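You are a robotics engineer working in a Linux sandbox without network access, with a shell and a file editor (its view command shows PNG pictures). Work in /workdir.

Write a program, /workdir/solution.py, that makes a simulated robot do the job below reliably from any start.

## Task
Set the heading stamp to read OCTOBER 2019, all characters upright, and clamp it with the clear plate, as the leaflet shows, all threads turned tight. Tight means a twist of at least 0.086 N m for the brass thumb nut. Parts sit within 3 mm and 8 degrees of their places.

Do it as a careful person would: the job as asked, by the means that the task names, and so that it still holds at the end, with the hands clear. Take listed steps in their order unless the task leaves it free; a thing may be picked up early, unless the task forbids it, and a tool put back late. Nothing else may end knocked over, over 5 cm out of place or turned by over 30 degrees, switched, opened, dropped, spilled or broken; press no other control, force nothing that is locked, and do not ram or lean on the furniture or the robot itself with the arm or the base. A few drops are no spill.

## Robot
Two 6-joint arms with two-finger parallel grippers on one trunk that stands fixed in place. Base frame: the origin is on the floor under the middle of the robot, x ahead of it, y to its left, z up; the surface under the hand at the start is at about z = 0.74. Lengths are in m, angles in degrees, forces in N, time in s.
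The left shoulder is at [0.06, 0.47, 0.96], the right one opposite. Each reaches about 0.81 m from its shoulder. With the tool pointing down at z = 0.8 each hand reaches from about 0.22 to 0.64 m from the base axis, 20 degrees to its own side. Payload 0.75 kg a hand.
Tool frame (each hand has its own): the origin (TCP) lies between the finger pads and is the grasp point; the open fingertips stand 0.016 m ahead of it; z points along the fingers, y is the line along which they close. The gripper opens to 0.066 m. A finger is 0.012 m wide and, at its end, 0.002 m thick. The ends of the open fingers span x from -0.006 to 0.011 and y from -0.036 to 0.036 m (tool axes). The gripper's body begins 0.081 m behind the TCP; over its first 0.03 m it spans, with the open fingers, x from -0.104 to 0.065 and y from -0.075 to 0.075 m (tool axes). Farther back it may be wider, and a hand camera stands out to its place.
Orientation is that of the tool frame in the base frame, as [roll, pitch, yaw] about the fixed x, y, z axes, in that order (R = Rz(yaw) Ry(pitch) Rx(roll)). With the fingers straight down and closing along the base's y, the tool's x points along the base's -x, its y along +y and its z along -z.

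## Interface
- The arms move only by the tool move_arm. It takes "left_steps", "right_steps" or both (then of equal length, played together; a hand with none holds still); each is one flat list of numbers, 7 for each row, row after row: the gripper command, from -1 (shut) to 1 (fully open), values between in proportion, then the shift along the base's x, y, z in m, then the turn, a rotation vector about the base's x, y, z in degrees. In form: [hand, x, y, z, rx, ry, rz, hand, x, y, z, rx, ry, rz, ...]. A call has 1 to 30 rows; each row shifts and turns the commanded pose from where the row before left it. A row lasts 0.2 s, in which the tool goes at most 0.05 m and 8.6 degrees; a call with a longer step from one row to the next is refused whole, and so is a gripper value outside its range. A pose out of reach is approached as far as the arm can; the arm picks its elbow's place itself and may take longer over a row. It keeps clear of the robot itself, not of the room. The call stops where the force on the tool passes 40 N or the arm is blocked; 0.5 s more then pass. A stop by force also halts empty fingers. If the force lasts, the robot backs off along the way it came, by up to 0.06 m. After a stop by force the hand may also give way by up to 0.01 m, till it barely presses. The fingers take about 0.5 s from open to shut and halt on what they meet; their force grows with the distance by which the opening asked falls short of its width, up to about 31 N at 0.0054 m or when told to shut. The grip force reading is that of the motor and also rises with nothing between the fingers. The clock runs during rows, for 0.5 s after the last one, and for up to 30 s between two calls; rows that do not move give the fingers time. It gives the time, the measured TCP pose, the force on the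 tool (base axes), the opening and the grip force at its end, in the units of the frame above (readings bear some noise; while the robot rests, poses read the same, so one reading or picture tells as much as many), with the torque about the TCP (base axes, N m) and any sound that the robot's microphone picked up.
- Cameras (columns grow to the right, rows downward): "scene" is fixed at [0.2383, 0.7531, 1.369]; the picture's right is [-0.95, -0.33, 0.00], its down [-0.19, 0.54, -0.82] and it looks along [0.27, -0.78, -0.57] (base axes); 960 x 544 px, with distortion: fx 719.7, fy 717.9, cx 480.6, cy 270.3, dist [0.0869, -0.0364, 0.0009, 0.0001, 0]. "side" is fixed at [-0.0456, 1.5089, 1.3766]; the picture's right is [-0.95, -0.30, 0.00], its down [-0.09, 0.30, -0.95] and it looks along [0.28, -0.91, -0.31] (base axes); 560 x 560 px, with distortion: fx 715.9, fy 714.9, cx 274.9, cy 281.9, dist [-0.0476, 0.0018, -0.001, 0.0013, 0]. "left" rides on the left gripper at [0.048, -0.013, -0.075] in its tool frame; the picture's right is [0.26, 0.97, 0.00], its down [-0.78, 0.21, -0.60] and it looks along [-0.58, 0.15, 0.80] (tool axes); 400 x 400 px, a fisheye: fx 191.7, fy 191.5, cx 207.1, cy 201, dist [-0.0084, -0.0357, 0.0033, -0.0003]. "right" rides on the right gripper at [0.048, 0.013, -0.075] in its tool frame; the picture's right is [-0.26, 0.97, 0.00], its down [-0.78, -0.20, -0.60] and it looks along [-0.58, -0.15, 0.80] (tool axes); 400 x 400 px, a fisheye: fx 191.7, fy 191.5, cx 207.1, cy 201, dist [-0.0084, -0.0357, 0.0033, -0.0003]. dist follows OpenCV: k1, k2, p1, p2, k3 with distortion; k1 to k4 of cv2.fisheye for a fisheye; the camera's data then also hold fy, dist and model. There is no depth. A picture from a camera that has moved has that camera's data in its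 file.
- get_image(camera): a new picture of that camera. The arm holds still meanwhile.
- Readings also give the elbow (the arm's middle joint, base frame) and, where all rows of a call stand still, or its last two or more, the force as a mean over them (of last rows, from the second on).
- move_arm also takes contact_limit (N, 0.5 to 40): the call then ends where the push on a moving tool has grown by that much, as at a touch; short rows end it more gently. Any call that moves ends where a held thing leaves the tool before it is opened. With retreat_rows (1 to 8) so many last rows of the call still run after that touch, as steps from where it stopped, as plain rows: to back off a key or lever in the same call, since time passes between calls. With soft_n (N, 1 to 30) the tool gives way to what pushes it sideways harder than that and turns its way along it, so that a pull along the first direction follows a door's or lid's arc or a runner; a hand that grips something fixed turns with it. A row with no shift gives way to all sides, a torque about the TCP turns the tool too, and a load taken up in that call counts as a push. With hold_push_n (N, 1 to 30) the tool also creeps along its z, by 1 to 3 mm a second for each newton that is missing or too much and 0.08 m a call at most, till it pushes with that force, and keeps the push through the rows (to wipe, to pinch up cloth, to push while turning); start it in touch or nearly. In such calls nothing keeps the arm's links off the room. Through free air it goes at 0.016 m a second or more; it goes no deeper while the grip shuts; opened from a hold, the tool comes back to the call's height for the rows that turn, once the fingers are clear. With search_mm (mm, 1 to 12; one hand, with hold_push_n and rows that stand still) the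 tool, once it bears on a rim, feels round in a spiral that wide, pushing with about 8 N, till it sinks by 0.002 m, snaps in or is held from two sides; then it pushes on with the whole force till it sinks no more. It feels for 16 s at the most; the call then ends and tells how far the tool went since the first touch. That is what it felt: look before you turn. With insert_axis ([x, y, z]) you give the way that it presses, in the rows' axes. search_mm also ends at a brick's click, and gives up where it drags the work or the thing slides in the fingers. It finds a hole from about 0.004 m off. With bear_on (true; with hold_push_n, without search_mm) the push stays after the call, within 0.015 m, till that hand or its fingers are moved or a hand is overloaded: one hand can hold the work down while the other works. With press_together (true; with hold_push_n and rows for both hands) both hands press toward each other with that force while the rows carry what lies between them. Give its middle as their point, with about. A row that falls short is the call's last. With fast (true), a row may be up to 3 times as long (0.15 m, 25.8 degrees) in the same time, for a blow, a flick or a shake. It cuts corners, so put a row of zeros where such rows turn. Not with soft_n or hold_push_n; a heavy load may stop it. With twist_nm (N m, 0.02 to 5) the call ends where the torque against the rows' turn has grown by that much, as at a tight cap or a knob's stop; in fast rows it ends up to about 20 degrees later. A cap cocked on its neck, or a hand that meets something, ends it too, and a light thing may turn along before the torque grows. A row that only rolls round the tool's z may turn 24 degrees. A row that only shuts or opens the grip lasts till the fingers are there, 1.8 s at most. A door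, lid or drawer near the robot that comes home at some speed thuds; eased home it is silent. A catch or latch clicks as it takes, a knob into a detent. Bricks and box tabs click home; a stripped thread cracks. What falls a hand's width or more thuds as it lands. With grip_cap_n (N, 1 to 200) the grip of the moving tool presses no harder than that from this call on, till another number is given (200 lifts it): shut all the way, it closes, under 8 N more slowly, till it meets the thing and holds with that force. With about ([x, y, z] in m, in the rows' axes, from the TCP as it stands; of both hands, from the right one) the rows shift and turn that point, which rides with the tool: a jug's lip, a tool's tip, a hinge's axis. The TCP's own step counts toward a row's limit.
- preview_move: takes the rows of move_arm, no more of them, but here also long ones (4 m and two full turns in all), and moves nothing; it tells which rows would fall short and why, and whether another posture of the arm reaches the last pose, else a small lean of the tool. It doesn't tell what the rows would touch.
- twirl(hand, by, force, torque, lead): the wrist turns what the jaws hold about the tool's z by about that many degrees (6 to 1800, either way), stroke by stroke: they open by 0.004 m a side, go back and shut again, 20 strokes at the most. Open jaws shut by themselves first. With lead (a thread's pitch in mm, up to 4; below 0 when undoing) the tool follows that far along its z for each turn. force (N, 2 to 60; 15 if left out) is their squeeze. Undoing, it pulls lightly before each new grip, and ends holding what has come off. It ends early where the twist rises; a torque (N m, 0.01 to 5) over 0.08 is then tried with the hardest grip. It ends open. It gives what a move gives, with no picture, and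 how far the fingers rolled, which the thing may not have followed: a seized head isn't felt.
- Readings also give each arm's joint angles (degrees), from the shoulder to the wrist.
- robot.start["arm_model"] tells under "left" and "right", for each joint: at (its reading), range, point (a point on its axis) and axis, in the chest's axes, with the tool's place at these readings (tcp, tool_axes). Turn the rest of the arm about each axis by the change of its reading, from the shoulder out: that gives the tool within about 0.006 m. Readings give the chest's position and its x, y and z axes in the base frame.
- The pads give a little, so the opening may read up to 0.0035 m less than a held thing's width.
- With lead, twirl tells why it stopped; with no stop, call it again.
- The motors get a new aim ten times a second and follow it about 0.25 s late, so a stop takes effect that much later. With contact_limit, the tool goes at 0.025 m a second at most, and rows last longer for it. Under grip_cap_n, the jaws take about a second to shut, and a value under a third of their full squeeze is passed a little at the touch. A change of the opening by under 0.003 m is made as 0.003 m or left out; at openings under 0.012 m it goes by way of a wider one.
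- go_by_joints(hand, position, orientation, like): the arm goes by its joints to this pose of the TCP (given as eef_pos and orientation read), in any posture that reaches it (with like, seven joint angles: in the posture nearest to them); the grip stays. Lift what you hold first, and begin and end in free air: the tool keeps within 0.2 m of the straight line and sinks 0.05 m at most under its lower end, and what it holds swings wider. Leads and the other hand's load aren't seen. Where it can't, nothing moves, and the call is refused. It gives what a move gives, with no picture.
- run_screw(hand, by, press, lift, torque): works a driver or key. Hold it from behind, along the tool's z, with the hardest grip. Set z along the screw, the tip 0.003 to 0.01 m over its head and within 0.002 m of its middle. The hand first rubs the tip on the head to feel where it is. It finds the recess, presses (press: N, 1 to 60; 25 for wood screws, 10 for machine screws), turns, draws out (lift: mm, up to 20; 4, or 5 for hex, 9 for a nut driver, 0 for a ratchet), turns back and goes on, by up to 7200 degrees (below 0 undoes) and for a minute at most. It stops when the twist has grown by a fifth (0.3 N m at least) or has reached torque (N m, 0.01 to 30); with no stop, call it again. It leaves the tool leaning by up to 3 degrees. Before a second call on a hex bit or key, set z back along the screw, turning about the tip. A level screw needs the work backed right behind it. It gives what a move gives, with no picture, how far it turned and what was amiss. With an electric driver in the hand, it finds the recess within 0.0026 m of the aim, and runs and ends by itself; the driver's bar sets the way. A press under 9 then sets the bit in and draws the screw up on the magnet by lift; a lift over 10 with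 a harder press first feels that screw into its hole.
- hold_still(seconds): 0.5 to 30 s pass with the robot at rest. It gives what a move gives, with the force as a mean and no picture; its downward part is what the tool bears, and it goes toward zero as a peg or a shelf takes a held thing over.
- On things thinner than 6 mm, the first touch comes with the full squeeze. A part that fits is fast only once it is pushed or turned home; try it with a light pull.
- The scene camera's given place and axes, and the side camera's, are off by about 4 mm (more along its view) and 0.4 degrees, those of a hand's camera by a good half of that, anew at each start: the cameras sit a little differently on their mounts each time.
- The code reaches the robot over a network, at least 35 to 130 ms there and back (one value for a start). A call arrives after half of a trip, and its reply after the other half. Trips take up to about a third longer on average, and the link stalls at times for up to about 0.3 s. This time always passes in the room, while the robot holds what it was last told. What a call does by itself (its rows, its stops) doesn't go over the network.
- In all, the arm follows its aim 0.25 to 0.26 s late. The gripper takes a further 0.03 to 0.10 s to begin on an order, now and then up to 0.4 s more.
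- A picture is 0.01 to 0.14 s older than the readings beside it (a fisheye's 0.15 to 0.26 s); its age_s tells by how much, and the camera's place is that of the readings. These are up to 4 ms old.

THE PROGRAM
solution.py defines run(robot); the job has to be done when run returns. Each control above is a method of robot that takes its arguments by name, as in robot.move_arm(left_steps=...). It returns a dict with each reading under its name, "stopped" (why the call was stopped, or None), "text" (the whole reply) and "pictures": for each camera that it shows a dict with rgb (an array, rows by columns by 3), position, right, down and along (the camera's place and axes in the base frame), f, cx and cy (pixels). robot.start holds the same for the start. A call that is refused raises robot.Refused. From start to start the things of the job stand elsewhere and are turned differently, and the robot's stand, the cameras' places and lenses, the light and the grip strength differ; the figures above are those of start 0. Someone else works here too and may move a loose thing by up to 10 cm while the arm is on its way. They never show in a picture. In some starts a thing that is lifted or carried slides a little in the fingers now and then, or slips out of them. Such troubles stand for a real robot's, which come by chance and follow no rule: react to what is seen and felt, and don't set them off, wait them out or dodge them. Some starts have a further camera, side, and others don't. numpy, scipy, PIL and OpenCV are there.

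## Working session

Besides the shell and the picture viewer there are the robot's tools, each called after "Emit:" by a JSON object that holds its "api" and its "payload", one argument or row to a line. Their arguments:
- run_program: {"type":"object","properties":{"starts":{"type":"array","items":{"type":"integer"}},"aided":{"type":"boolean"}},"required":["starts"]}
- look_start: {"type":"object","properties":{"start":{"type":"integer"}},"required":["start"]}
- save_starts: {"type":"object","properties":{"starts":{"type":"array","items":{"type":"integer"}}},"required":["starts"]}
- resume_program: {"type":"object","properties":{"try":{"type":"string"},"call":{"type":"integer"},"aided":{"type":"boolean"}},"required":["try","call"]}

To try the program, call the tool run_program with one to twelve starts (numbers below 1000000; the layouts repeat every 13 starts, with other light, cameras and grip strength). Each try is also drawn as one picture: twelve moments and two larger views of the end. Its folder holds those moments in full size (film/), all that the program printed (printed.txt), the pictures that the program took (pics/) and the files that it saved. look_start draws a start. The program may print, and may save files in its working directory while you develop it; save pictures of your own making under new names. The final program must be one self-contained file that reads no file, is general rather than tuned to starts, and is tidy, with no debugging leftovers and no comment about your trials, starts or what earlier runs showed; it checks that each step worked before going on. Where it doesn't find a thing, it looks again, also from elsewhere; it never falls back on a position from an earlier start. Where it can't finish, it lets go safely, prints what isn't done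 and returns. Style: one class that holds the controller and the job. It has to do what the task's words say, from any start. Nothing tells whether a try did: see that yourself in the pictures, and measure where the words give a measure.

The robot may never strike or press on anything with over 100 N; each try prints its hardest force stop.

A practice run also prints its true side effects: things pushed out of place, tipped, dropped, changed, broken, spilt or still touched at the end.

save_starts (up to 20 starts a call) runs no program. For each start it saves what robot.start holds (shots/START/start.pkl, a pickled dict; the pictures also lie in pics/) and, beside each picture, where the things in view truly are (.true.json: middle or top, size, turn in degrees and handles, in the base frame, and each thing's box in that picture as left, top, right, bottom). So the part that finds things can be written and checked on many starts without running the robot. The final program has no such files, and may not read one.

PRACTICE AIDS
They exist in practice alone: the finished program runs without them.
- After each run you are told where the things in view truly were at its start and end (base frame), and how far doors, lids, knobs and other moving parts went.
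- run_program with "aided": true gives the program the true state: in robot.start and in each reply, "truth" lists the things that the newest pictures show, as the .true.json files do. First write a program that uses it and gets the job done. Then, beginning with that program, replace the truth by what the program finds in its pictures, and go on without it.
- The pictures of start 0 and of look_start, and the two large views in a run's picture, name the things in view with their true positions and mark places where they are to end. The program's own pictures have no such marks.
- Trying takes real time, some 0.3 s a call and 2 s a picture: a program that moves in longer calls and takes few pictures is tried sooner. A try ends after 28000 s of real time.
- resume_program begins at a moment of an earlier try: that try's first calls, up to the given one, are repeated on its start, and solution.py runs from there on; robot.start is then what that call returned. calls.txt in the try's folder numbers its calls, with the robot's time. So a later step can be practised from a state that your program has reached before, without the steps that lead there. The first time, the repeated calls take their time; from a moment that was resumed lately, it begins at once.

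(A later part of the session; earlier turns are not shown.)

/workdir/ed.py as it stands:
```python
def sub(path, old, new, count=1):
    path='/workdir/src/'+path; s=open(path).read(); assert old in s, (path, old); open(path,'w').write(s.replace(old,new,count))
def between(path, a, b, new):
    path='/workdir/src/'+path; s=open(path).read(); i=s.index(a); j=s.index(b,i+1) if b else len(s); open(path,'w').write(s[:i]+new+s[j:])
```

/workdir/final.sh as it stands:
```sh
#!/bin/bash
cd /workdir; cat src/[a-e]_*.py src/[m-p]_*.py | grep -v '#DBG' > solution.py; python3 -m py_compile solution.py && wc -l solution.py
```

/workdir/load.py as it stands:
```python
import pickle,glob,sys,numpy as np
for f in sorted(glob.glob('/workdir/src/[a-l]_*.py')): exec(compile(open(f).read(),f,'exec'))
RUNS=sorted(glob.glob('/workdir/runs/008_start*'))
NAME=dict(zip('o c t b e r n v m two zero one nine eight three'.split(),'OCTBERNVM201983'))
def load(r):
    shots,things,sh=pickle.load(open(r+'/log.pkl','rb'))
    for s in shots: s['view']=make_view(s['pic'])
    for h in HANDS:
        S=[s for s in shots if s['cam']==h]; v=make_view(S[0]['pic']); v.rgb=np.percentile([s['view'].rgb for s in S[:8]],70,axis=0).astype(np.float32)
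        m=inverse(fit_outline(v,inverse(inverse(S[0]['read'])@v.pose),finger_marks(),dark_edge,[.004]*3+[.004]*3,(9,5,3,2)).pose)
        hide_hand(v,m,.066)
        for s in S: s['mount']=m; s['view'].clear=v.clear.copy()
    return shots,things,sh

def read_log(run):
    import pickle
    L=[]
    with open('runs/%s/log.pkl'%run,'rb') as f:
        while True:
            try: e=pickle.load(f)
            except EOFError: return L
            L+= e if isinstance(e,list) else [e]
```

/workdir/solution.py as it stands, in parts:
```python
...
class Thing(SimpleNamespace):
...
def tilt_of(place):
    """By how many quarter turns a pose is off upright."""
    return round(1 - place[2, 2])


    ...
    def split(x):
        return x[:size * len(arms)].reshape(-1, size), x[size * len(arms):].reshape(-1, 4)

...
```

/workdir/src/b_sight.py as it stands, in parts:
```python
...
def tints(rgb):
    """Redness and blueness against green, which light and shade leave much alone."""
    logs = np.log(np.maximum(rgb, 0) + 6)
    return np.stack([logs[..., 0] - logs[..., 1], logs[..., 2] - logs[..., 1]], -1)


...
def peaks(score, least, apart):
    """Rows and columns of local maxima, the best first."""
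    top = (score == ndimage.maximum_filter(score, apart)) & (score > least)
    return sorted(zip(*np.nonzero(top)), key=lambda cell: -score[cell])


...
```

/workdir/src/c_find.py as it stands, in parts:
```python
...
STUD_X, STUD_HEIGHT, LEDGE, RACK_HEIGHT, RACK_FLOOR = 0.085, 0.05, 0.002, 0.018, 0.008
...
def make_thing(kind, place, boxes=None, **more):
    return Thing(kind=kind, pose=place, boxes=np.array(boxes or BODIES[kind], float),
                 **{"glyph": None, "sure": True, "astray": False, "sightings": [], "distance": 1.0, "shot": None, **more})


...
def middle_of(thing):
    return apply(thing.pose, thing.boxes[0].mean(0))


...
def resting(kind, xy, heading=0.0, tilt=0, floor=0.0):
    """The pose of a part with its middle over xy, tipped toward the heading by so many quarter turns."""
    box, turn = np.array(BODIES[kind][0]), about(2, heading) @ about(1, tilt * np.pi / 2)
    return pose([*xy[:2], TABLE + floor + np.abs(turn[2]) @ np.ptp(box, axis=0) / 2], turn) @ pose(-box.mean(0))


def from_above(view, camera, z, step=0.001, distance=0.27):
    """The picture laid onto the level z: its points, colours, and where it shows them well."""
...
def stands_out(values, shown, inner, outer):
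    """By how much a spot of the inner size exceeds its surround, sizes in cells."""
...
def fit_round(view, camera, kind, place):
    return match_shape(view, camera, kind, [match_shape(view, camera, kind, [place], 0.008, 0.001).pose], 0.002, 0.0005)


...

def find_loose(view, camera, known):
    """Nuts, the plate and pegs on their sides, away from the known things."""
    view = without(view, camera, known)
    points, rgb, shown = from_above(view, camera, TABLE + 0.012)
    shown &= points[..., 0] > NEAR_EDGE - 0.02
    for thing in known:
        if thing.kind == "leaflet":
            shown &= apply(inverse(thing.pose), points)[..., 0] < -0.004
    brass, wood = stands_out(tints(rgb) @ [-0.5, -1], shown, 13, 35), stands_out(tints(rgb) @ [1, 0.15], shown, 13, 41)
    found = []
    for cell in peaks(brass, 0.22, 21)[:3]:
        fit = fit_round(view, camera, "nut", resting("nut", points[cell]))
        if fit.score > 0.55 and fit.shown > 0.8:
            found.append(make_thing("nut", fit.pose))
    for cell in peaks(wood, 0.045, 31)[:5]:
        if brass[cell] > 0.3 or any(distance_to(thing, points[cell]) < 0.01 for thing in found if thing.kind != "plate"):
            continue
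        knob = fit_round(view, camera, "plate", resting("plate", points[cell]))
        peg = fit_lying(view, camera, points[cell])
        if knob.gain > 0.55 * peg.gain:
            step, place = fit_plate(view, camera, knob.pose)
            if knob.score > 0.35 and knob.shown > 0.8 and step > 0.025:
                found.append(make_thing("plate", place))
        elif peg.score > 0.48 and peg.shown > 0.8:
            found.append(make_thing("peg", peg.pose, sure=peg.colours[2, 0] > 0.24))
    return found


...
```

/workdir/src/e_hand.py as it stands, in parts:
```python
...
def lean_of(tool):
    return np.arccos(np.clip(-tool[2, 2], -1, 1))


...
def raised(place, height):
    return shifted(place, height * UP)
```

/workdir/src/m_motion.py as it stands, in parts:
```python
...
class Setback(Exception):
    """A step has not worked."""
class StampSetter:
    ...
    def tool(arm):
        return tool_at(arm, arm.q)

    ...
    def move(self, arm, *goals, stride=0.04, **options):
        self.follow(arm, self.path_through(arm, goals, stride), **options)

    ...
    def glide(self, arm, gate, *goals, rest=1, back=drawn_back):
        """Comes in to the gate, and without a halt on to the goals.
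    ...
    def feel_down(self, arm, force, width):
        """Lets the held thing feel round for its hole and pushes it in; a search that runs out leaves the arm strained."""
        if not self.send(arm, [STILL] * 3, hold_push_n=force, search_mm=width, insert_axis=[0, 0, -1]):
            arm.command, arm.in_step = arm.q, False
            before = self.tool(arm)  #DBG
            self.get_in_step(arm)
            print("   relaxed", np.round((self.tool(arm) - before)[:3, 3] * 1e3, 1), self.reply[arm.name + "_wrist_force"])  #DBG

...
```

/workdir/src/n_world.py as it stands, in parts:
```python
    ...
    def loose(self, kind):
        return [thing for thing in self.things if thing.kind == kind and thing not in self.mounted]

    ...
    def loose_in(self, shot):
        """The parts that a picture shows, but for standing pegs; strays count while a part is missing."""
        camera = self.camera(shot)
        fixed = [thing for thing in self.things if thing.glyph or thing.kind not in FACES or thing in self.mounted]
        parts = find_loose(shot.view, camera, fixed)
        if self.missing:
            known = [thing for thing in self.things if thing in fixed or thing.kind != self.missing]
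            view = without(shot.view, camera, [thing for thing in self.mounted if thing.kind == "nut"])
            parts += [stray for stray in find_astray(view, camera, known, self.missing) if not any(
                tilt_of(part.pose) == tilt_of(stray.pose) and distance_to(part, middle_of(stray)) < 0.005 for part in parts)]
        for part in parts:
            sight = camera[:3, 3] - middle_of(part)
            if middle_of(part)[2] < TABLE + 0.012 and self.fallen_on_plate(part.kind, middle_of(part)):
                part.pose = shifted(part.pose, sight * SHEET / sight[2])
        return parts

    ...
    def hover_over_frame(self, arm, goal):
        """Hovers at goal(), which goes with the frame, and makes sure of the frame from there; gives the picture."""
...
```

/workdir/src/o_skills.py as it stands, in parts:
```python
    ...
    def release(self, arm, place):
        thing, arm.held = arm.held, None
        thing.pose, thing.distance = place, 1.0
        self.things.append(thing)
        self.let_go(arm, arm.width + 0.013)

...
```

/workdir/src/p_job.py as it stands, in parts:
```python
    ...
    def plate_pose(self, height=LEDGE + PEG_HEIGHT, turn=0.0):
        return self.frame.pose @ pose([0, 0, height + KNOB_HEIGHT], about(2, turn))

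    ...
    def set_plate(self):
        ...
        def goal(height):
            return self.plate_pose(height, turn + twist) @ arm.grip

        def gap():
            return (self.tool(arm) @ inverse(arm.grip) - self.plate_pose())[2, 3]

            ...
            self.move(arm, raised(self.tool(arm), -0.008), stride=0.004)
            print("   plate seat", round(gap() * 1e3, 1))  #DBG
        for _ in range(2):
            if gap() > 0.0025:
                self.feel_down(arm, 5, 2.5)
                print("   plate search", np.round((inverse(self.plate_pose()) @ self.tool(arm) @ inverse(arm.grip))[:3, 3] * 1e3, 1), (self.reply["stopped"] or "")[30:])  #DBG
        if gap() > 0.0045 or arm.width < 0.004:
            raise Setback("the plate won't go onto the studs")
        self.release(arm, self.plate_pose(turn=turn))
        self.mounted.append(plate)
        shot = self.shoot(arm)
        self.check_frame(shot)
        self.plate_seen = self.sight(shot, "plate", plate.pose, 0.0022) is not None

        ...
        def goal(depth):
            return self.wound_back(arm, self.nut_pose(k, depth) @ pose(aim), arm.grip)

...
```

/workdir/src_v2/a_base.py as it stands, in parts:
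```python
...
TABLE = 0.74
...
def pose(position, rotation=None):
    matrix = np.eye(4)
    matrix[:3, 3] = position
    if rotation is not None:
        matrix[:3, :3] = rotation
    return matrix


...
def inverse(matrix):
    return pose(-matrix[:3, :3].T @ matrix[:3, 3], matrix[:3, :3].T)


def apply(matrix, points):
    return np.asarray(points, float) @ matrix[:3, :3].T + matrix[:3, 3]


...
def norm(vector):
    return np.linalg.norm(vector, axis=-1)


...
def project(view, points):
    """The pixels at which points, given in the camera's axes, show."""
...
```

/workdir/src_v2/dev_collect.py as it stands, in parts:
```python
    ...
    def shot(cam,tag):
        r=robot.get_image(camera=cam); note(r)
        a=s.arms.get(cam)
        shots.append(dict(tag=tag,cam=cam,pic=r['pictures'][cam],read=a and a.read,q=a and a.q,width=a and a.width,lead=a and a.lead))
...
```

```bash
cd /workdir && cat lg.sh; for r in 063 064 065 066; do for d in runs/${r}_*; do echo "== $d"; grep -E "plate (peck|seat|search)|sits plate|Setback" $d/log.txt | cut -c1-130 | head -14; done; done 2>/dev/null | head -230
```

```text
#!/bin/bash
# lg.sh run pattern
for d in runs/$1*; do echo "== $d"; grep -E "$2" $d/log.txt | sed 's/  */ /g; s/\[ /[/g; s/ \]/]/g' | cut -c1-${3:-110} | uniq | head -${4:-40}; done
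== runs/063_start312
[400]    plate peck 1 [-1.7  0.3 13.6] [-2.4, -3.4, 23.0]
[401]    plate search [-1.  -0.3 -0.3]  it sank and bears again, or is held from two sides; the commanded pose is now the measured
[404]    sits plate [-0.5 -0.1] 0.5 1.0
[412] Setback: the right arm has stopped: stopped in row 7 (right hand): the held thing left the tool; the commanded pose is now t
[644]    sits plate [-0.8  0.5] 0.45 1.0
== runs/063_start315
[375]    plate peck 0 [0.1 0.4 5.7] [1.0, 1.6, 4.6]
[376]    plate seat 0.6
[379]    sits plate [-0.2  0.5] 0.57 0.99
[618]    sits plate [-0.2  0.5] 0.51 1.0
== runs/063_start318
[335] Setback: the plate isn't where it was
[360]    plate peck 0 [-0.6 -1.2  4.2] [2.9, 2.8, 3.2]
[361]    plate seat 0.5
[364]    sits plate [0.4 0.3] 0.71 1.0
[591]    sits plate [ 0.1 -0.2] 0.7 1.0
== runs/063_start319
[348]    plate peck 0 [ 0.3 -0.1  5. ] [1.6, 1.3, 4.6]
[349]    plate seat -0.3
[352]    sits plate [-0.1  0.5] 0.56 0.99
[582]    sits plate [ 0.2 -0. ] 0.49 1.0
== runs/063_start322
[361] Setback: the peg won't go into its pocket
[460]    plate peck 20 [ 0.2 -0.1  6.2] [0.8, 2.0, 3.7]
[461]    plate seat -0.1
[464]    sits plate [-0.6  0.8] 0.62 0.99
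[477]    sits plate [-0.4  0.4] 0.42 1.0
[570] Setback: the right arm has stopped: stopped in row 6 (right hand): the held thing left the tool; the commanded pose is now t
[583] Setback: the right arm has stopped: stopped in row 12 (right hand): the held thing left the tool; the commanded pose is now 
[623] Setback: the nut won't go onto its stud
[774] Setback: the nut isn't on its stud
[780] Setback: no way is free for the hand
[782] Setback: no way is free for the hand
[784] Setback: no way is free for the hand
[786] Setback: no way is free for the hand
[788] Setback: no way is free for the hand
== runs/063_start323
[339]    plate peck 0 [-0.1  0.   5.8] [3.1, 3.3, 3.9]
[340]    plate seat -0.4
[343]    sits plate [-0.4  0.5] 0.54 1.0
[590]    sits plate [ 0.4 -0.8] 0.52 1.0
== runs/063_start326
[390]    plate peck 1 [0.1 4.5 9.7] [2.2, 2.1, 8.8]
[391]    plate search [ 0.7  0.1 -1.9]  it sank and bears again, or is held from two sides; the commanded pose is now the measured
[394]    sits plate [-0.1  0.5] 0.57 1.0
[700]    sits plate [-0.3  0.2] 0.56 1.0
== runs/063_start327
[146] Setback: the fingers don't get down to their grip
[162] Setback: the fingers don't get down to their grip
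[390] Setback: things have moved around the peg
[477]    plate peck 36 [-0.5 -0.   6. ] [-2.8, -1.8, 4.8]
[478]    plate seat -0.1
[481]    sits plate [-0.3  2.4] 0.61 1.0
[483]    sits plate [-0.8  0.6] 0.27 1.0
[728] Setback: the nut isn't on its stud
[736] Setback: no way is free for the hand
[738] Setback: no way is free for the hand
[740] Setback: no way is free for the hand
[742] Setback: no way is free for the hand
[744] Setback: no way is free for the hand
[746] Setback: no way is free for the hand
== runs/064_start327
== runs/065_start328
[368]    plate peck 0 [ 0.7 -0.3  4.8] [-2.8, -2.8, 2.3]
[369]    plate seat 0.2
[372]    sits plate [-0.5 -0.9] 0.48 1.0
[631]    sits plate [-0.6 -0.3] 0.47 1.0
== runs/065_start329
[403]    plate peck 0 [-0.1  0.8  7.2] [1.2, 0.5, 3.5]
[404]    plate seat 1.1
[407]    sits plate [-0.3 -0.4] 0.55 0.98
[628]    sits plate [ 0.3 -1.2] 0.6 1.0
== runs/065_start330
[355]    plate peck 1 [-0.7  0.   7.4] [3.1, 2.1, 3.5]
[356]    plate seat -0.1
[359]    sits plate [ 0.5 -0.2] 0.54 1.0
[654]    sits plate [ 0.5 -0.3] 0.49 1.0
== runs/065_start333
[327] Setback: the right arm has stopped: stopped in row 6 (right hand): the held thing left the tool; the commanded pose is now t
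[341]    plate peck 12 [ 1.  -0.   5.2] [0.8, 0.9, 3.4]
[342]    plate seat -0.1
[345]    sits plate [-1.1 -0.7] 0.57 1.0
[525] Setback: the fingers don't get down to their grip
[662]    sits plate [-1.1 -0.8] 0.49 1.0
== runs/065_start335
[329]    plate peck 8 [-0.6  0.3  7.6] [1.5, 2.1, 3.8]
[330]    plate seat -0.0
[333]    sits plate [0.6 0.6] 0.55 0.97
[571]    sits plate [ 0.5 -0.5] 0.49 1.0
== runs/065_start337
[358]    plate peck 0 [0.7 0.2 6.6] [0.8, 1.2, 3.9]
[359]    plate seat -0.1
[362]    sits plate [-0.7  0.2] 0.53 0.99
[459] Setback: the right arm has stopped: stopped in row 4 (right hand): the held thing left the tool; the commanded pose is now t
[611]    sits plate [-0.6 -0.6] 0.48 1.0
== runs/065_start339
[412]    plate peck 0 [0.8 0.3 6.7] [3.2, 1.6, 3.1]
[413]    plate seat -1.5
[416]    sits plate [-1.  -0.1] 0.53 0.99
[640]    sits plate [-0.8 -0. ] 0.5 1.0
== runs/065_start340
[338]    plate peck 16 [-0.9 -1.1  5.7] [0.9, 2.0, 4.2]
[339]    plate seat 0.1
[342]    sits plate [-0.3  0.9] 0.49 0.97
[596]    sits plate [-0.5 -0.5] 0.34 1.0
== runs/066_start331
[351]    plate peck 0 [0.6 0.8 6.2] [1.2, 2.1, 4.6]
[352]    plate seat 0.6
[355]    sits plate [0.5 0.7] 0.58 1.0
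[574]    sits plate [0.8 0.2] 0.56 1.0
== runs/066_start332
[346]    plate peck 0 [-0.2  0.7  7.1] [2.1, 1.6, 3.1]
[347]    plate seat 0.0
[350]    sits plate [-0.3  0.6] 0.57 0.99
[447] Setback: the nut won't go onto its stud
[608]    sits plate [-0.2 -0.1] 0.56 1.0
== runs/066_start334
[370]    plate peck 1 [-0.5 -0.5  5.7] [3.0, 2.3, 4.0]
[371]    plate seat -0.3
[374]    sits plate [ 0.1 -0.2] 0.55 1.0
[383] Setback: the nut isn't where it was
[399] Setback: the nut isn't where it was
[650]    sits plate [ 0.1 -0.5] 0.45 1.0
== runs/066_start336
[344]    plate peck 0 [-0.3  0.   6.6] [-1.2, -1.8, 3.2]
[345]    plate seat -0.1
[348]    sits plate [-0.  -0.2] 0.53 1.0
[615]    sits plate [0.5 0.2] 0.51 1.0
== runs/066_start338
[388]    plate peck 0 [-0.1  0.1  6.4] [1.6, 2.1, 5.0]
[389]    plate seat 3.4
[391]    plate search [-1.   0.2  2.8] 
[393]    plate search [ 0.3 -1.   2.4] 
[396]    sits plate [ 0.3 -0.2] 0.54 1.0
[633]    sits plate [-0.1  0.5] 0.48 1.0
== runs/066_start342
[136] Setback: the peg won't go into its pocket
[154] Setback: things have moved where the peg is to go
[486]    plate peck 0 [-1.   0.8  6.5] [1.9, 1.1, 3.3]
[487]    plate seat 0.5
[490]    sits plate [ 1.1 -0.4] 0.5 0.98
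[715]    sits plate [ 0.8 -1.3] 0.45 1.0
== runs/066_start350
[345]    plate peck 0 [-0.1  0.   5.8] [1.0, 1.6, 3.1]
[346]    plate seat -0.3
[349]    sits plate [0.4 0.4] 0.55 1.0
[588]    sits plate [ 0.4 -0.4] 0.48 1.0
== runs/066_start352
[385]    plate peck 1 [ 2.6  3.2 17.4] [1.5, 0.0, 15.6]
[386]    plate search [-1.3  8.5  6.3]  it sank and bears again, or is held from two sides; the commanded pose is now the measured
[388]    plate search [-1.7 13.7  4.3] 
[391]    sits plate [ 1.3 -1.8] 0.12 1.0
[393]    sits plate [6.4 3.2] 0.1 1.0
[395]    sits plate [  1.2 -10.9] 0.36 1.0
[397]    sits plate [  1.3 -10.8] 0.2 1.0
[399]    sits plate [11.7 -0.8] 0.11 1.0
[399] Setback: the plate isn't on the studs
[437]    plate peck 0 [-0.9 -0.3  6. ] [-1.4, -0.8, 3.5]
[438]    plate seat -0.7
[441]    sits plate [-0.4 -0.3] 0.53 1.0
[454] Setback: the nut won't go onto its stud
[721]    sits plate [-0.1  0.2] 0.45 1.0
```

```bash
cd /workdir && grep -nE "^\[(3[6-9][0-9]|4[0-2][0-9])\]" runs/066_start334/log.txt runs/065_start334/log.txt 2>/dev/null | cut -c1-200 | head -50; cat show.py
```

```text
runs/066_start334/log.txt:154:[363]    frame [-0.6  0.3] -0.09
runs/066_start334/log.txt:155:[364]    descended [-0.3 -0.3  2.3]
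runs/066_start334/log.txt:156:[365]    took right plate None width 0.0147 lean 0 room 0.03
runs/066_start334/log.txt:157:[369]    frame [-0.2 -0.6] -0.12
runs/066_start334/log.txt:158:[369]    frame [-0.3  0.1] 0.3
runs/066_start334/log.txt:159:[370]    plate peck 1 [-0.5 -0.5  5.7] [3.0, 2.3, 4.0]
runs/066_start334/log.txt:160:[371]    plate seat -0.3
runs/066_start334/log.txt:161:[374]    frame [ 0.2 -0.6] -0.13
runs/066_start334/log.txt:162:[374]    sits plate [ 0.1 -0.2] 0.55 1.0
runs/066_start334/log.txt:163:[374] starting nut 1 837.0
runs/066_start334/log.txt:164:[376]    frame [-0.2  0.1] -0.24
runs/066_start334/log.txt:165:[383] Setback: the nut isn't where it was
runs/066_start334/log.txt:166:[385]    sync
runs/066_start334/log.txt:167:[388]    loose nut False True 0 [ 0.627 -0.078  0.747] 0 0.2 False
runs/066_start334/log.txt:168:[390]    sync
runs/066_start334/log.txt:169:[392]    frame [0.1 0.2] 0.03
runs/066_start334/log.txt:170:[399] Setback: the nut isn't where it was
runs/066_start334/log.txt:171:[402]    loose nut False True 0 [ 0.627 -0.078  0.747] 0 0.2 False
runs/066_start334/log.txt:172:[404]    frame [0.3 0. ] -0.12
runs/066_start334/log.txt:173:[406]    loose nut False True 0 [ 0.627 -0.078  0.747] 0 0.14 True
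runs/066_start334/log.txt:174:[408]    sync
runs/066_start334/log.txt:175:[411]    descended [ 0.3 -2.5 -0.4]
runs/066_start334/log.txt:176:[412]    took right nut None width 0.0174 lean 35 room 0.025
runs/066_start334/log.txt:177:[415]    set down [ 0.34 -0.18] [0.8 1.2 1.1]
runs/066_start334/log.txt:178:[420]    loose nut False True 0 [ 0.34  -0.179  0.747] 0 0.13 True
runs/066_start334/log.txt:179:[421]    descended [ 0.3 -0.4 -0.6]
runs/066_start334/log.txt:180:[422]    took right nut None width 0.0181 lean 0 room 0.008
runs/066_start334/log.txt:181:[425]    frame [-0.   0.1] 0.01
runs/066_start334/log.txt:182:[426]    nut peck [ 1.1  0.9 -0.7] [1.0, 1.2, 8.3]
runs/066_start334/log.txt:183:[428]    nut roll [ 0.6  0.5 -3.7] [4.2, 5.6, -8.8] None
import sys,builtins,pickle
exec(open('load.py').read()); builtins.Thing=Thing
from plot import sheet
def draw(im,view,pts,col,z,off):
    for p in project(view,pts): cv2.circle(im,tuple(np.int32(((p+.5)*z-.5-off)*4)),3,col,-1,cv2.LINE_AA,2)
def edges(box):
    c=corners_of(box); return np.vstack([np.linspace(a,b,int(norm(a-b)/.002)+2) for a,b in itertools.combinations(c,2) if (a!=b).sum()==1])
def crop(e,z=3,win=(110,50,310,250),over=True):
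    v=e['view']; im=cv2.resize(v.rgb,None,fx=z,fy=z,interpolation=cv2.INTER_CUBIC)[win[1]*z:win[3]*z,win[0]*z:win[2]*z].copy(); off=np.array(win[:2])*z
    if over and e['mount'] is not None:
        cam=e['tool']@e['mount']
        for kind,g,P,boxes in e['things']:
            if kind=='frame':
                draw(im,v,apply(inverse(cam)@P,np.vstack([FRAME_RIM]+MOUTHS)[:,:3]),(255,0,0),z,off)
                draw(im,v,apply(inverse(cam)@P,[(x+.003*np.cos(a),.003*np.sin(a),STUD_HEIGHT) for x in(-STUD_X,STUD_X) for a in np.arange(8)*np.pi/4]),(255,0,255),z,off)
        if e['held']:
            for b in BODIES[e['held']]: draw(im,v,apply(inverse(e['mount'])@inverse(e['grip']),edges(np.array(b))),(0,0,255),z,off)
    cv2.putText(im,str(e['call']),(5,20),0,.6,(255,255,0),2); return im
if __name__=='__main__':
    L=read_log(sys.argv[1]); calls=[int(c) for c in sys.argv[2].split(',')]
    z=int(sys.argv[3]) if len(sys.argv)>3 else 2; win=eval(sys.argv[4]) if len(sys.argv)>4 else (110,70,310,270); over=len(sys.argv)<6
    sheet([crop(e,z,win,over) for c in calls for e in L if e['call']==c],max(1,1300//(z*(win[2]-win[0]))),'a')
```

```bash
cd /workdir && cat > t70.py <<'E'
import builtins
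exec(open('load.py').read()); builtins.Thing=Thing
L=read_log('066_start334')
print([e['call'] for e in L if 370<e['call']<410])
P=np.array([0.627,-0.078,TABLE+0.012])
for e in L:
    if 374<e['call']<410:
        v=e['view']; v=SimpleNamespace(**{**vars(v),'rgb':np.float32(v.rgb)}); cam=e['tool']@e['mount']
        px=project(v,apply(inverse(cam),P))
        points,rgb,shown=from_above(v,cam,TABLE+0.012)
        brass=stands_out(tints(rgb)@[-0.5,-1],shown,13,35)
        near=norm(points[...,:2]-P[:2])<0.012
        fit=fit_round(v,cam,'nut',resting('nut',P))
        print(e['call'],np.round(px),round(norm(cam[:3,3]-P),3),'brass',round(brass[near].max(),2) if near.any() else None,'score',round(fit.score,2),round(fit.shown,2),np.round(fit.pose[:2,3],3))
        if e['call']==378: print([(k,g,np.round(p[:3,3],3)) for k,g,p,b in e['things'] if k in('nut','leaflet','rack')])
E
python3 t70.py; python3 show.py 066_start334 376,378,380,383,388,392,394,397,399,406 1 "(70,20,330,330)"
```

```text
[374, 376, 378, 380, 383, 388, 392, 394, 396, 399, 402, 404, 406]
376 [172. 285.] 0.381 brass None score 0.59 1.0 [ 0.624 -0.079]
378 [193. 114.] 0.138 brass 0.18 score 0.52 1.0 [ 0.627 -0.078]
[('rack', None, array([0.517, 0.193, 0.74 ])), ('rack', None, array([ 0.475, -0.236,  0.74 ])), ('leaflet', None, array([ 0.706, -0.071,  0.74 ])), ('nut', None, array([ 0.6  , -0.301,  0.754])), ('nut', None, array([ 0.627, -0.078,  0.754]))]
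380 [198. 115.] 0.14 brass 0.18 score 0.53 1.0 [ 0.627 -0.078]
383 [199. 118.] 0.141 brass 0.14 score 0.77 1.0 [ 0.627 -0.078]
388 [207. 115.] 0.203 brass 0.29 score 0.69 1.0 [ 0.627 -0.078]
392 [172. 285.] 0.378 brass None score 0.63 1.0 [ 0.624 -0.079]
394 [197. 113.] 0.14 brass 0.2 score 0.54 1.0 [ 0.627 -0.078]
396 [194. 118.] 0.142 brass 0.17 score 0.49 1.0 [ 0.627 -0.078]
399 [200. 115.] 0.142 brass 0.13 score 0.76 1.0 [ 0.627 -0.078]
402 [208. 112.] 0.2 brass 0.29 score 0.69 1.0 [ 0.627 -0.078]
404 [171. 280.] 0.376 brass None score 0.62 1.0 [ 0.624 -0.08 ]
406 [196. 112.] 0.14 brass 0.22 score 0.56 1.0 [ 0.627 -0.078]
```

View /workdir/view/a.png

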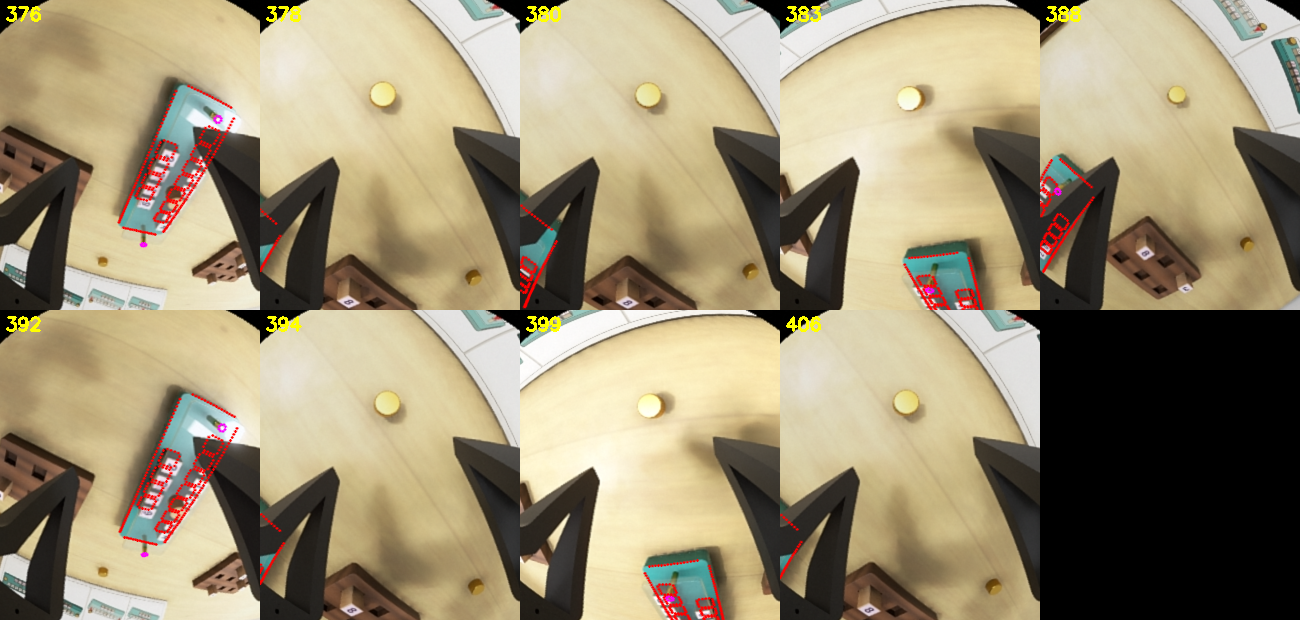

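```bash
cd /workdir && cp -r src src_v3 && python3 - <<'E'
from ed import *
sub('c_find.py','''def find_loose(view, camera, known):
    """Nuts, the plate and pegs on their sides, away from the known things."""''','''def find_loose(view, camera, known, nuts=()):
    """Nuts, the plate and pegs on their sides, away from the known things.

    Glare can pale a nut's top, so less will do at the places where nuts have been seen.
    """''')
sub('c_find.py','''    for cell in peaks(brass, 0.22, 21)[:3]:
        fit = fit_round(view, camera, "nut", resting("nut", points[cell]))
        if fit.score > 0.55 and fit.shown > 0.8:
            found.append(make_thing("nut", fit.pose))
''','''    for cell in peaks(brass, 0.1, 21)[:4]:
        awaited = any(norm(nut[:2] - points[cell][:2]) < 0.01 for nut in nuts)
        if awaited or brass[cell] > 0.22:
            fit = fit_round(view, camera, "nut", resting("nut", points[cell]))
            if fit.score > (0.48 if awaited else 0.55) and fit.shown > 0.8:
                found.append(make_thing("nut", fit.pose))
''')
sub('n_world.py','''        parts = find_loose(shot.view, camera, fixed)
''','''        parts = find_loose(shot.view, camera, fixed, [middle_of(nut) for nut in self.loose("nut") if not nut.astray])
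''')
between('p_job.py','''        def gap():''','''        self.release(arm, self.plate_pose(turn=turn))''','''        def offset():
            return (self.tool(arm) @ inverse(arm.grip) - self.plate_pose())[:3, 3]

        self.hover_over_frame(arm, lambda: goal(STUD_HEIGHT + 0.01))
        self.glide(arm, goal(STUD_HEIGHT + 0.006), goal(STUD_HEIGHT - 0.009), back=raised)
        print("   plate peck", round(np.degrees(lean_of(self.tool(arm)))), np.round(offset() * 1e3, 1), self.reply[arm.name + "_wrist_force"])  #DBG
        if offset()[2] < 0.0095:
            self.move(arm, raised(self.tool(arm), -0.008), stride=0.004)
            print("   plate seat", np.round(offset() * 1e3, 1))  #DBG
        for _ in range(2):
            if offset()[2] > 0.0025 and norm(offset()[:2]) < 0.007:
                self.feel_down(arm, 5, 2.5)
                print("   plate search", np.round(offset() * 1e3, 1), (self.reply["stopped"] or "")[30:])  #DBG
        if offset()[2] > 0.0045 or norm(offset()[:2]) > 0.007 or arm.width < 0.004:
            raise Setback("the plate won't go onto the studs")
''')
E
cat ed.py; sed -n 20,52p src/p_job.py
```

```text
def sub(path, old, new, count=1):
    path='/workdir/src/'+path; s=open(path).read(); assert old in s, (path, old); open(path,'w').write(s.replace(old,new,count))
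def between(path, a, b, new):
    path='/workdir/src/'+path; s=open(path).read(); i=s.index(a); j=s.index(b,i+1) if b else len(s); open(path,'w').write(s[:i]+new+s[j:])
    def set_plate(self):
        """Lays the plate over the studs; one that is caught on a stud tilts in the fingers and is taken anew."""
        plate = self.pick("plate", 1, self.frame.pose[:3, 3])
        arm = self.fetch(plate, [self.plate_pose(turn=turn) for turn in (0, np.pi)])
        if arm is None:
            return
        turn = min((0, np.pi), key=lambda turn: self.strain(arm, self.plate_pose(turn=turn) @ arm.grip))
        twist = next(self.plate_twists)

        def goal(height):
            return self.plate_pose(height, turn + twist) @ arm.grip

        def offset():
            return (self.tool(arm) @ inverse(arm.grip) - self.plate_pose())[:3, 3]

        self.hover_over_frame(arm, lambda: goal(STUD_HEIGHT + 0.01))
        self.glide(arm, goal(STUD_HEIGHT + 0.006), goal(STUD_HEIGHT - 0.009), back=raised)
        print("   plate peck", round(np.degrees(lean_of(self.tool(arm)))), np.round(offset() * 1e3, 1), self.reply[arm.name + "_wrist_force"])  #DBG
        if offset()[2] < 0.0095:
            self.move(arm, raised(self.tool(arm), -0.008), stride=0.004)
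            print("   plate seat", np.round(offset() * 1e3, 1))  #DBG
        for _ in range(2):
            if offset()[2] > 0.0025 and norm(offset()[:2]) < 0.007:
                self.feel_down(arm, 5, 2.5)
                print("   plate search", np.round(offset() * 1e3, 1), (self.reply["stopped"] or "")[30:])  #DBG
        if offset()[2] > 0.0045 or norm(offset()[:2]) > 0.007 or arm.width < 0.004:
            raise Setback("the plate won't go onto the studs")
        self.release(arm, self.plate_pose(turn=turn))
        self.mounted.append(plate)
        shot = self.shoot(arm)
        self.check_frame(shot)
        self.plate_seen = self.sight(shot, "plate", plate.pose, 0.0022) is not None
```

```bash
cd /workdir && python3 - <<'E'
from ed import *
sub('n_world.py','''        parts = find_loose(shot.view, camera, fixed, [middle_of(nut) for nut in self.loose("nut") if not nut.astray])
''','''        nuts = [middle_of(nut) for nut in self.loose("nut") if not (nut.astray or tilt_of(nut.pose))]
        parts = find_loose(shot.view, camera, fixed, nuts)
''')
E
./final.sh && python3 - <<'E'
import ast,re,collections
s=open('solution.py').read(); t=ast.parse(s)
names=collections.Counter(re.findall(r'[A-Za-z_]\w*',s))
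defs=[n.name for n in ast.walk(t) if isinstance(n,(ast.FunctionDef,ast.ClassDef))]
for n in t.body:
    if isinstance(n,ast.Assign):
        for x in n.targets: defs+=[y.id for y in ast.walk(x) if isinstance(y,ast.Name)]
    if isinstance(n,ast.Import): defs+=[a.asname or a.name for a in n.names]
    if isinstance(n,ast.ImportFrom): defs+=[a.name for a in n.names]
print('once:',[d for d in defs if names[d]<2])
# unused locals
for f in ast.walk(t):
    if isinstance(f,ast.FunctionDef):
        st={n.id for n in ast.walk(f) if isinstance(n,ast.Name) and isinstance(n.ctx,ast.Store)}|{a.arg for a in f.args.args}
        ld={n.id for n in ast.walk(f) if isinstance(n,ast.Name) and isinstance(n.ctx,ast.Load)}
        u=st-ld-{'_','self'}
        if u: print(f.name,u)
attrs=collections.Counter(n.attr for n in ast.walk(t) if isinstance(n,ast.Attribute) and isinstance(n.ctx,ast.Load))
print('attrs never read',{n.attr for n in ast.walk(t) if isinstance(n,ast.Attribute) and isinstance(n.ctx,ast.Store)}-set(attrs))
print('long',[(i+1,len(l)) for i,l in enumerate(s.split('\n')) if len(l)>128])
print([ (i+1,l.strip()) for i,l in enumerate(s.split('\n')) if re.search(r'print\(|truth|open\(|traceback|DBG',l)])
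print('triple blank',[s[:m.start()].count('\n') for m in re.finditer(r'\n\n\n\n',s)])
E
cat > t71.py <<'E'
import builtins
exec(open('solution.py').read()); builtins.Thing=Thing
import pickle
def read_log(n):
    out=[]; f=open(f'runs/{n}/log.pkl','rb')
    while True:
        try: out.append(pickle.load(f))
        except EOFError: return out
L=read_log('066_start334')
for e in L:
    if e['call'] in (378,380,383,394,396,399,406):
        v=e['view']; v=SimpleNamespace(**{**vars(v),'rgb':np.float32(v.rgb)}); cam=e['tool']@e['mount']
        known=[make_thing(k,p,b.tolist()) for k,g,p,b in e['things'] if g or k in('rack','frame','leaflet')]
        print(e['call'],[(t.kind,np.round(t.pose[:2,3],3)) for t in find_loose(v,cam,known,[np.array([.627,-.078,.747])])], [(t.kind) for t in find_loose(v,cam,known,[np.array([.60,-.05,.747]),np.array([.65,-.1,.747])])])
E
python3 t71.py
```

```text
2128 solution.py
once: ['__init__']
teal_edge {'outside'}
attrs never read set()
long []
[(2105, 'print("Setback:", setback)'), (2124, 'print(f"Not done: {step[0]}, and what follows it." if step else "Done.")')]
triple blank [173]
378 [('nut', array([ 0.627, -0.078]))] []
380 [('nut', array([ 0.627, -0.078]))] []
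383 [] []
394 [('nut', array([ 0.627, -0.078]))] []
396 [] []
399 [] []
406 [('nut', array([ 0.627, -0.078]))] ['nut']
```

```bash
cd /workdir && python3 - <<'E'
s=open('src/a_base.py').read().rstrip('\n')+'\n'; open('src/a_base.py','w').write(s)
E
./final.sh && sed -n 170,178p solution.py && python3 -c "
import re;s=open('solution.py').read();print([s[:m.start()].count('\n') for m in re.finditer(r'\n\n\n\n',s)], re.findall(r'[ \t]+\n',s))" && cp solution.py final_v4.py
```

```text
2127 solution.py
    """Image values at a list or a grid of pixels."""
    grid = np.asarray(pixels, np.float32)
    if grid.ndim == 2:
        return cv2.remap(image, grid[None], None, mode)[0]
    return cv2.remap(image, grid, None, mode)


# ---------------------------------------------------------------- colours

[] []
```

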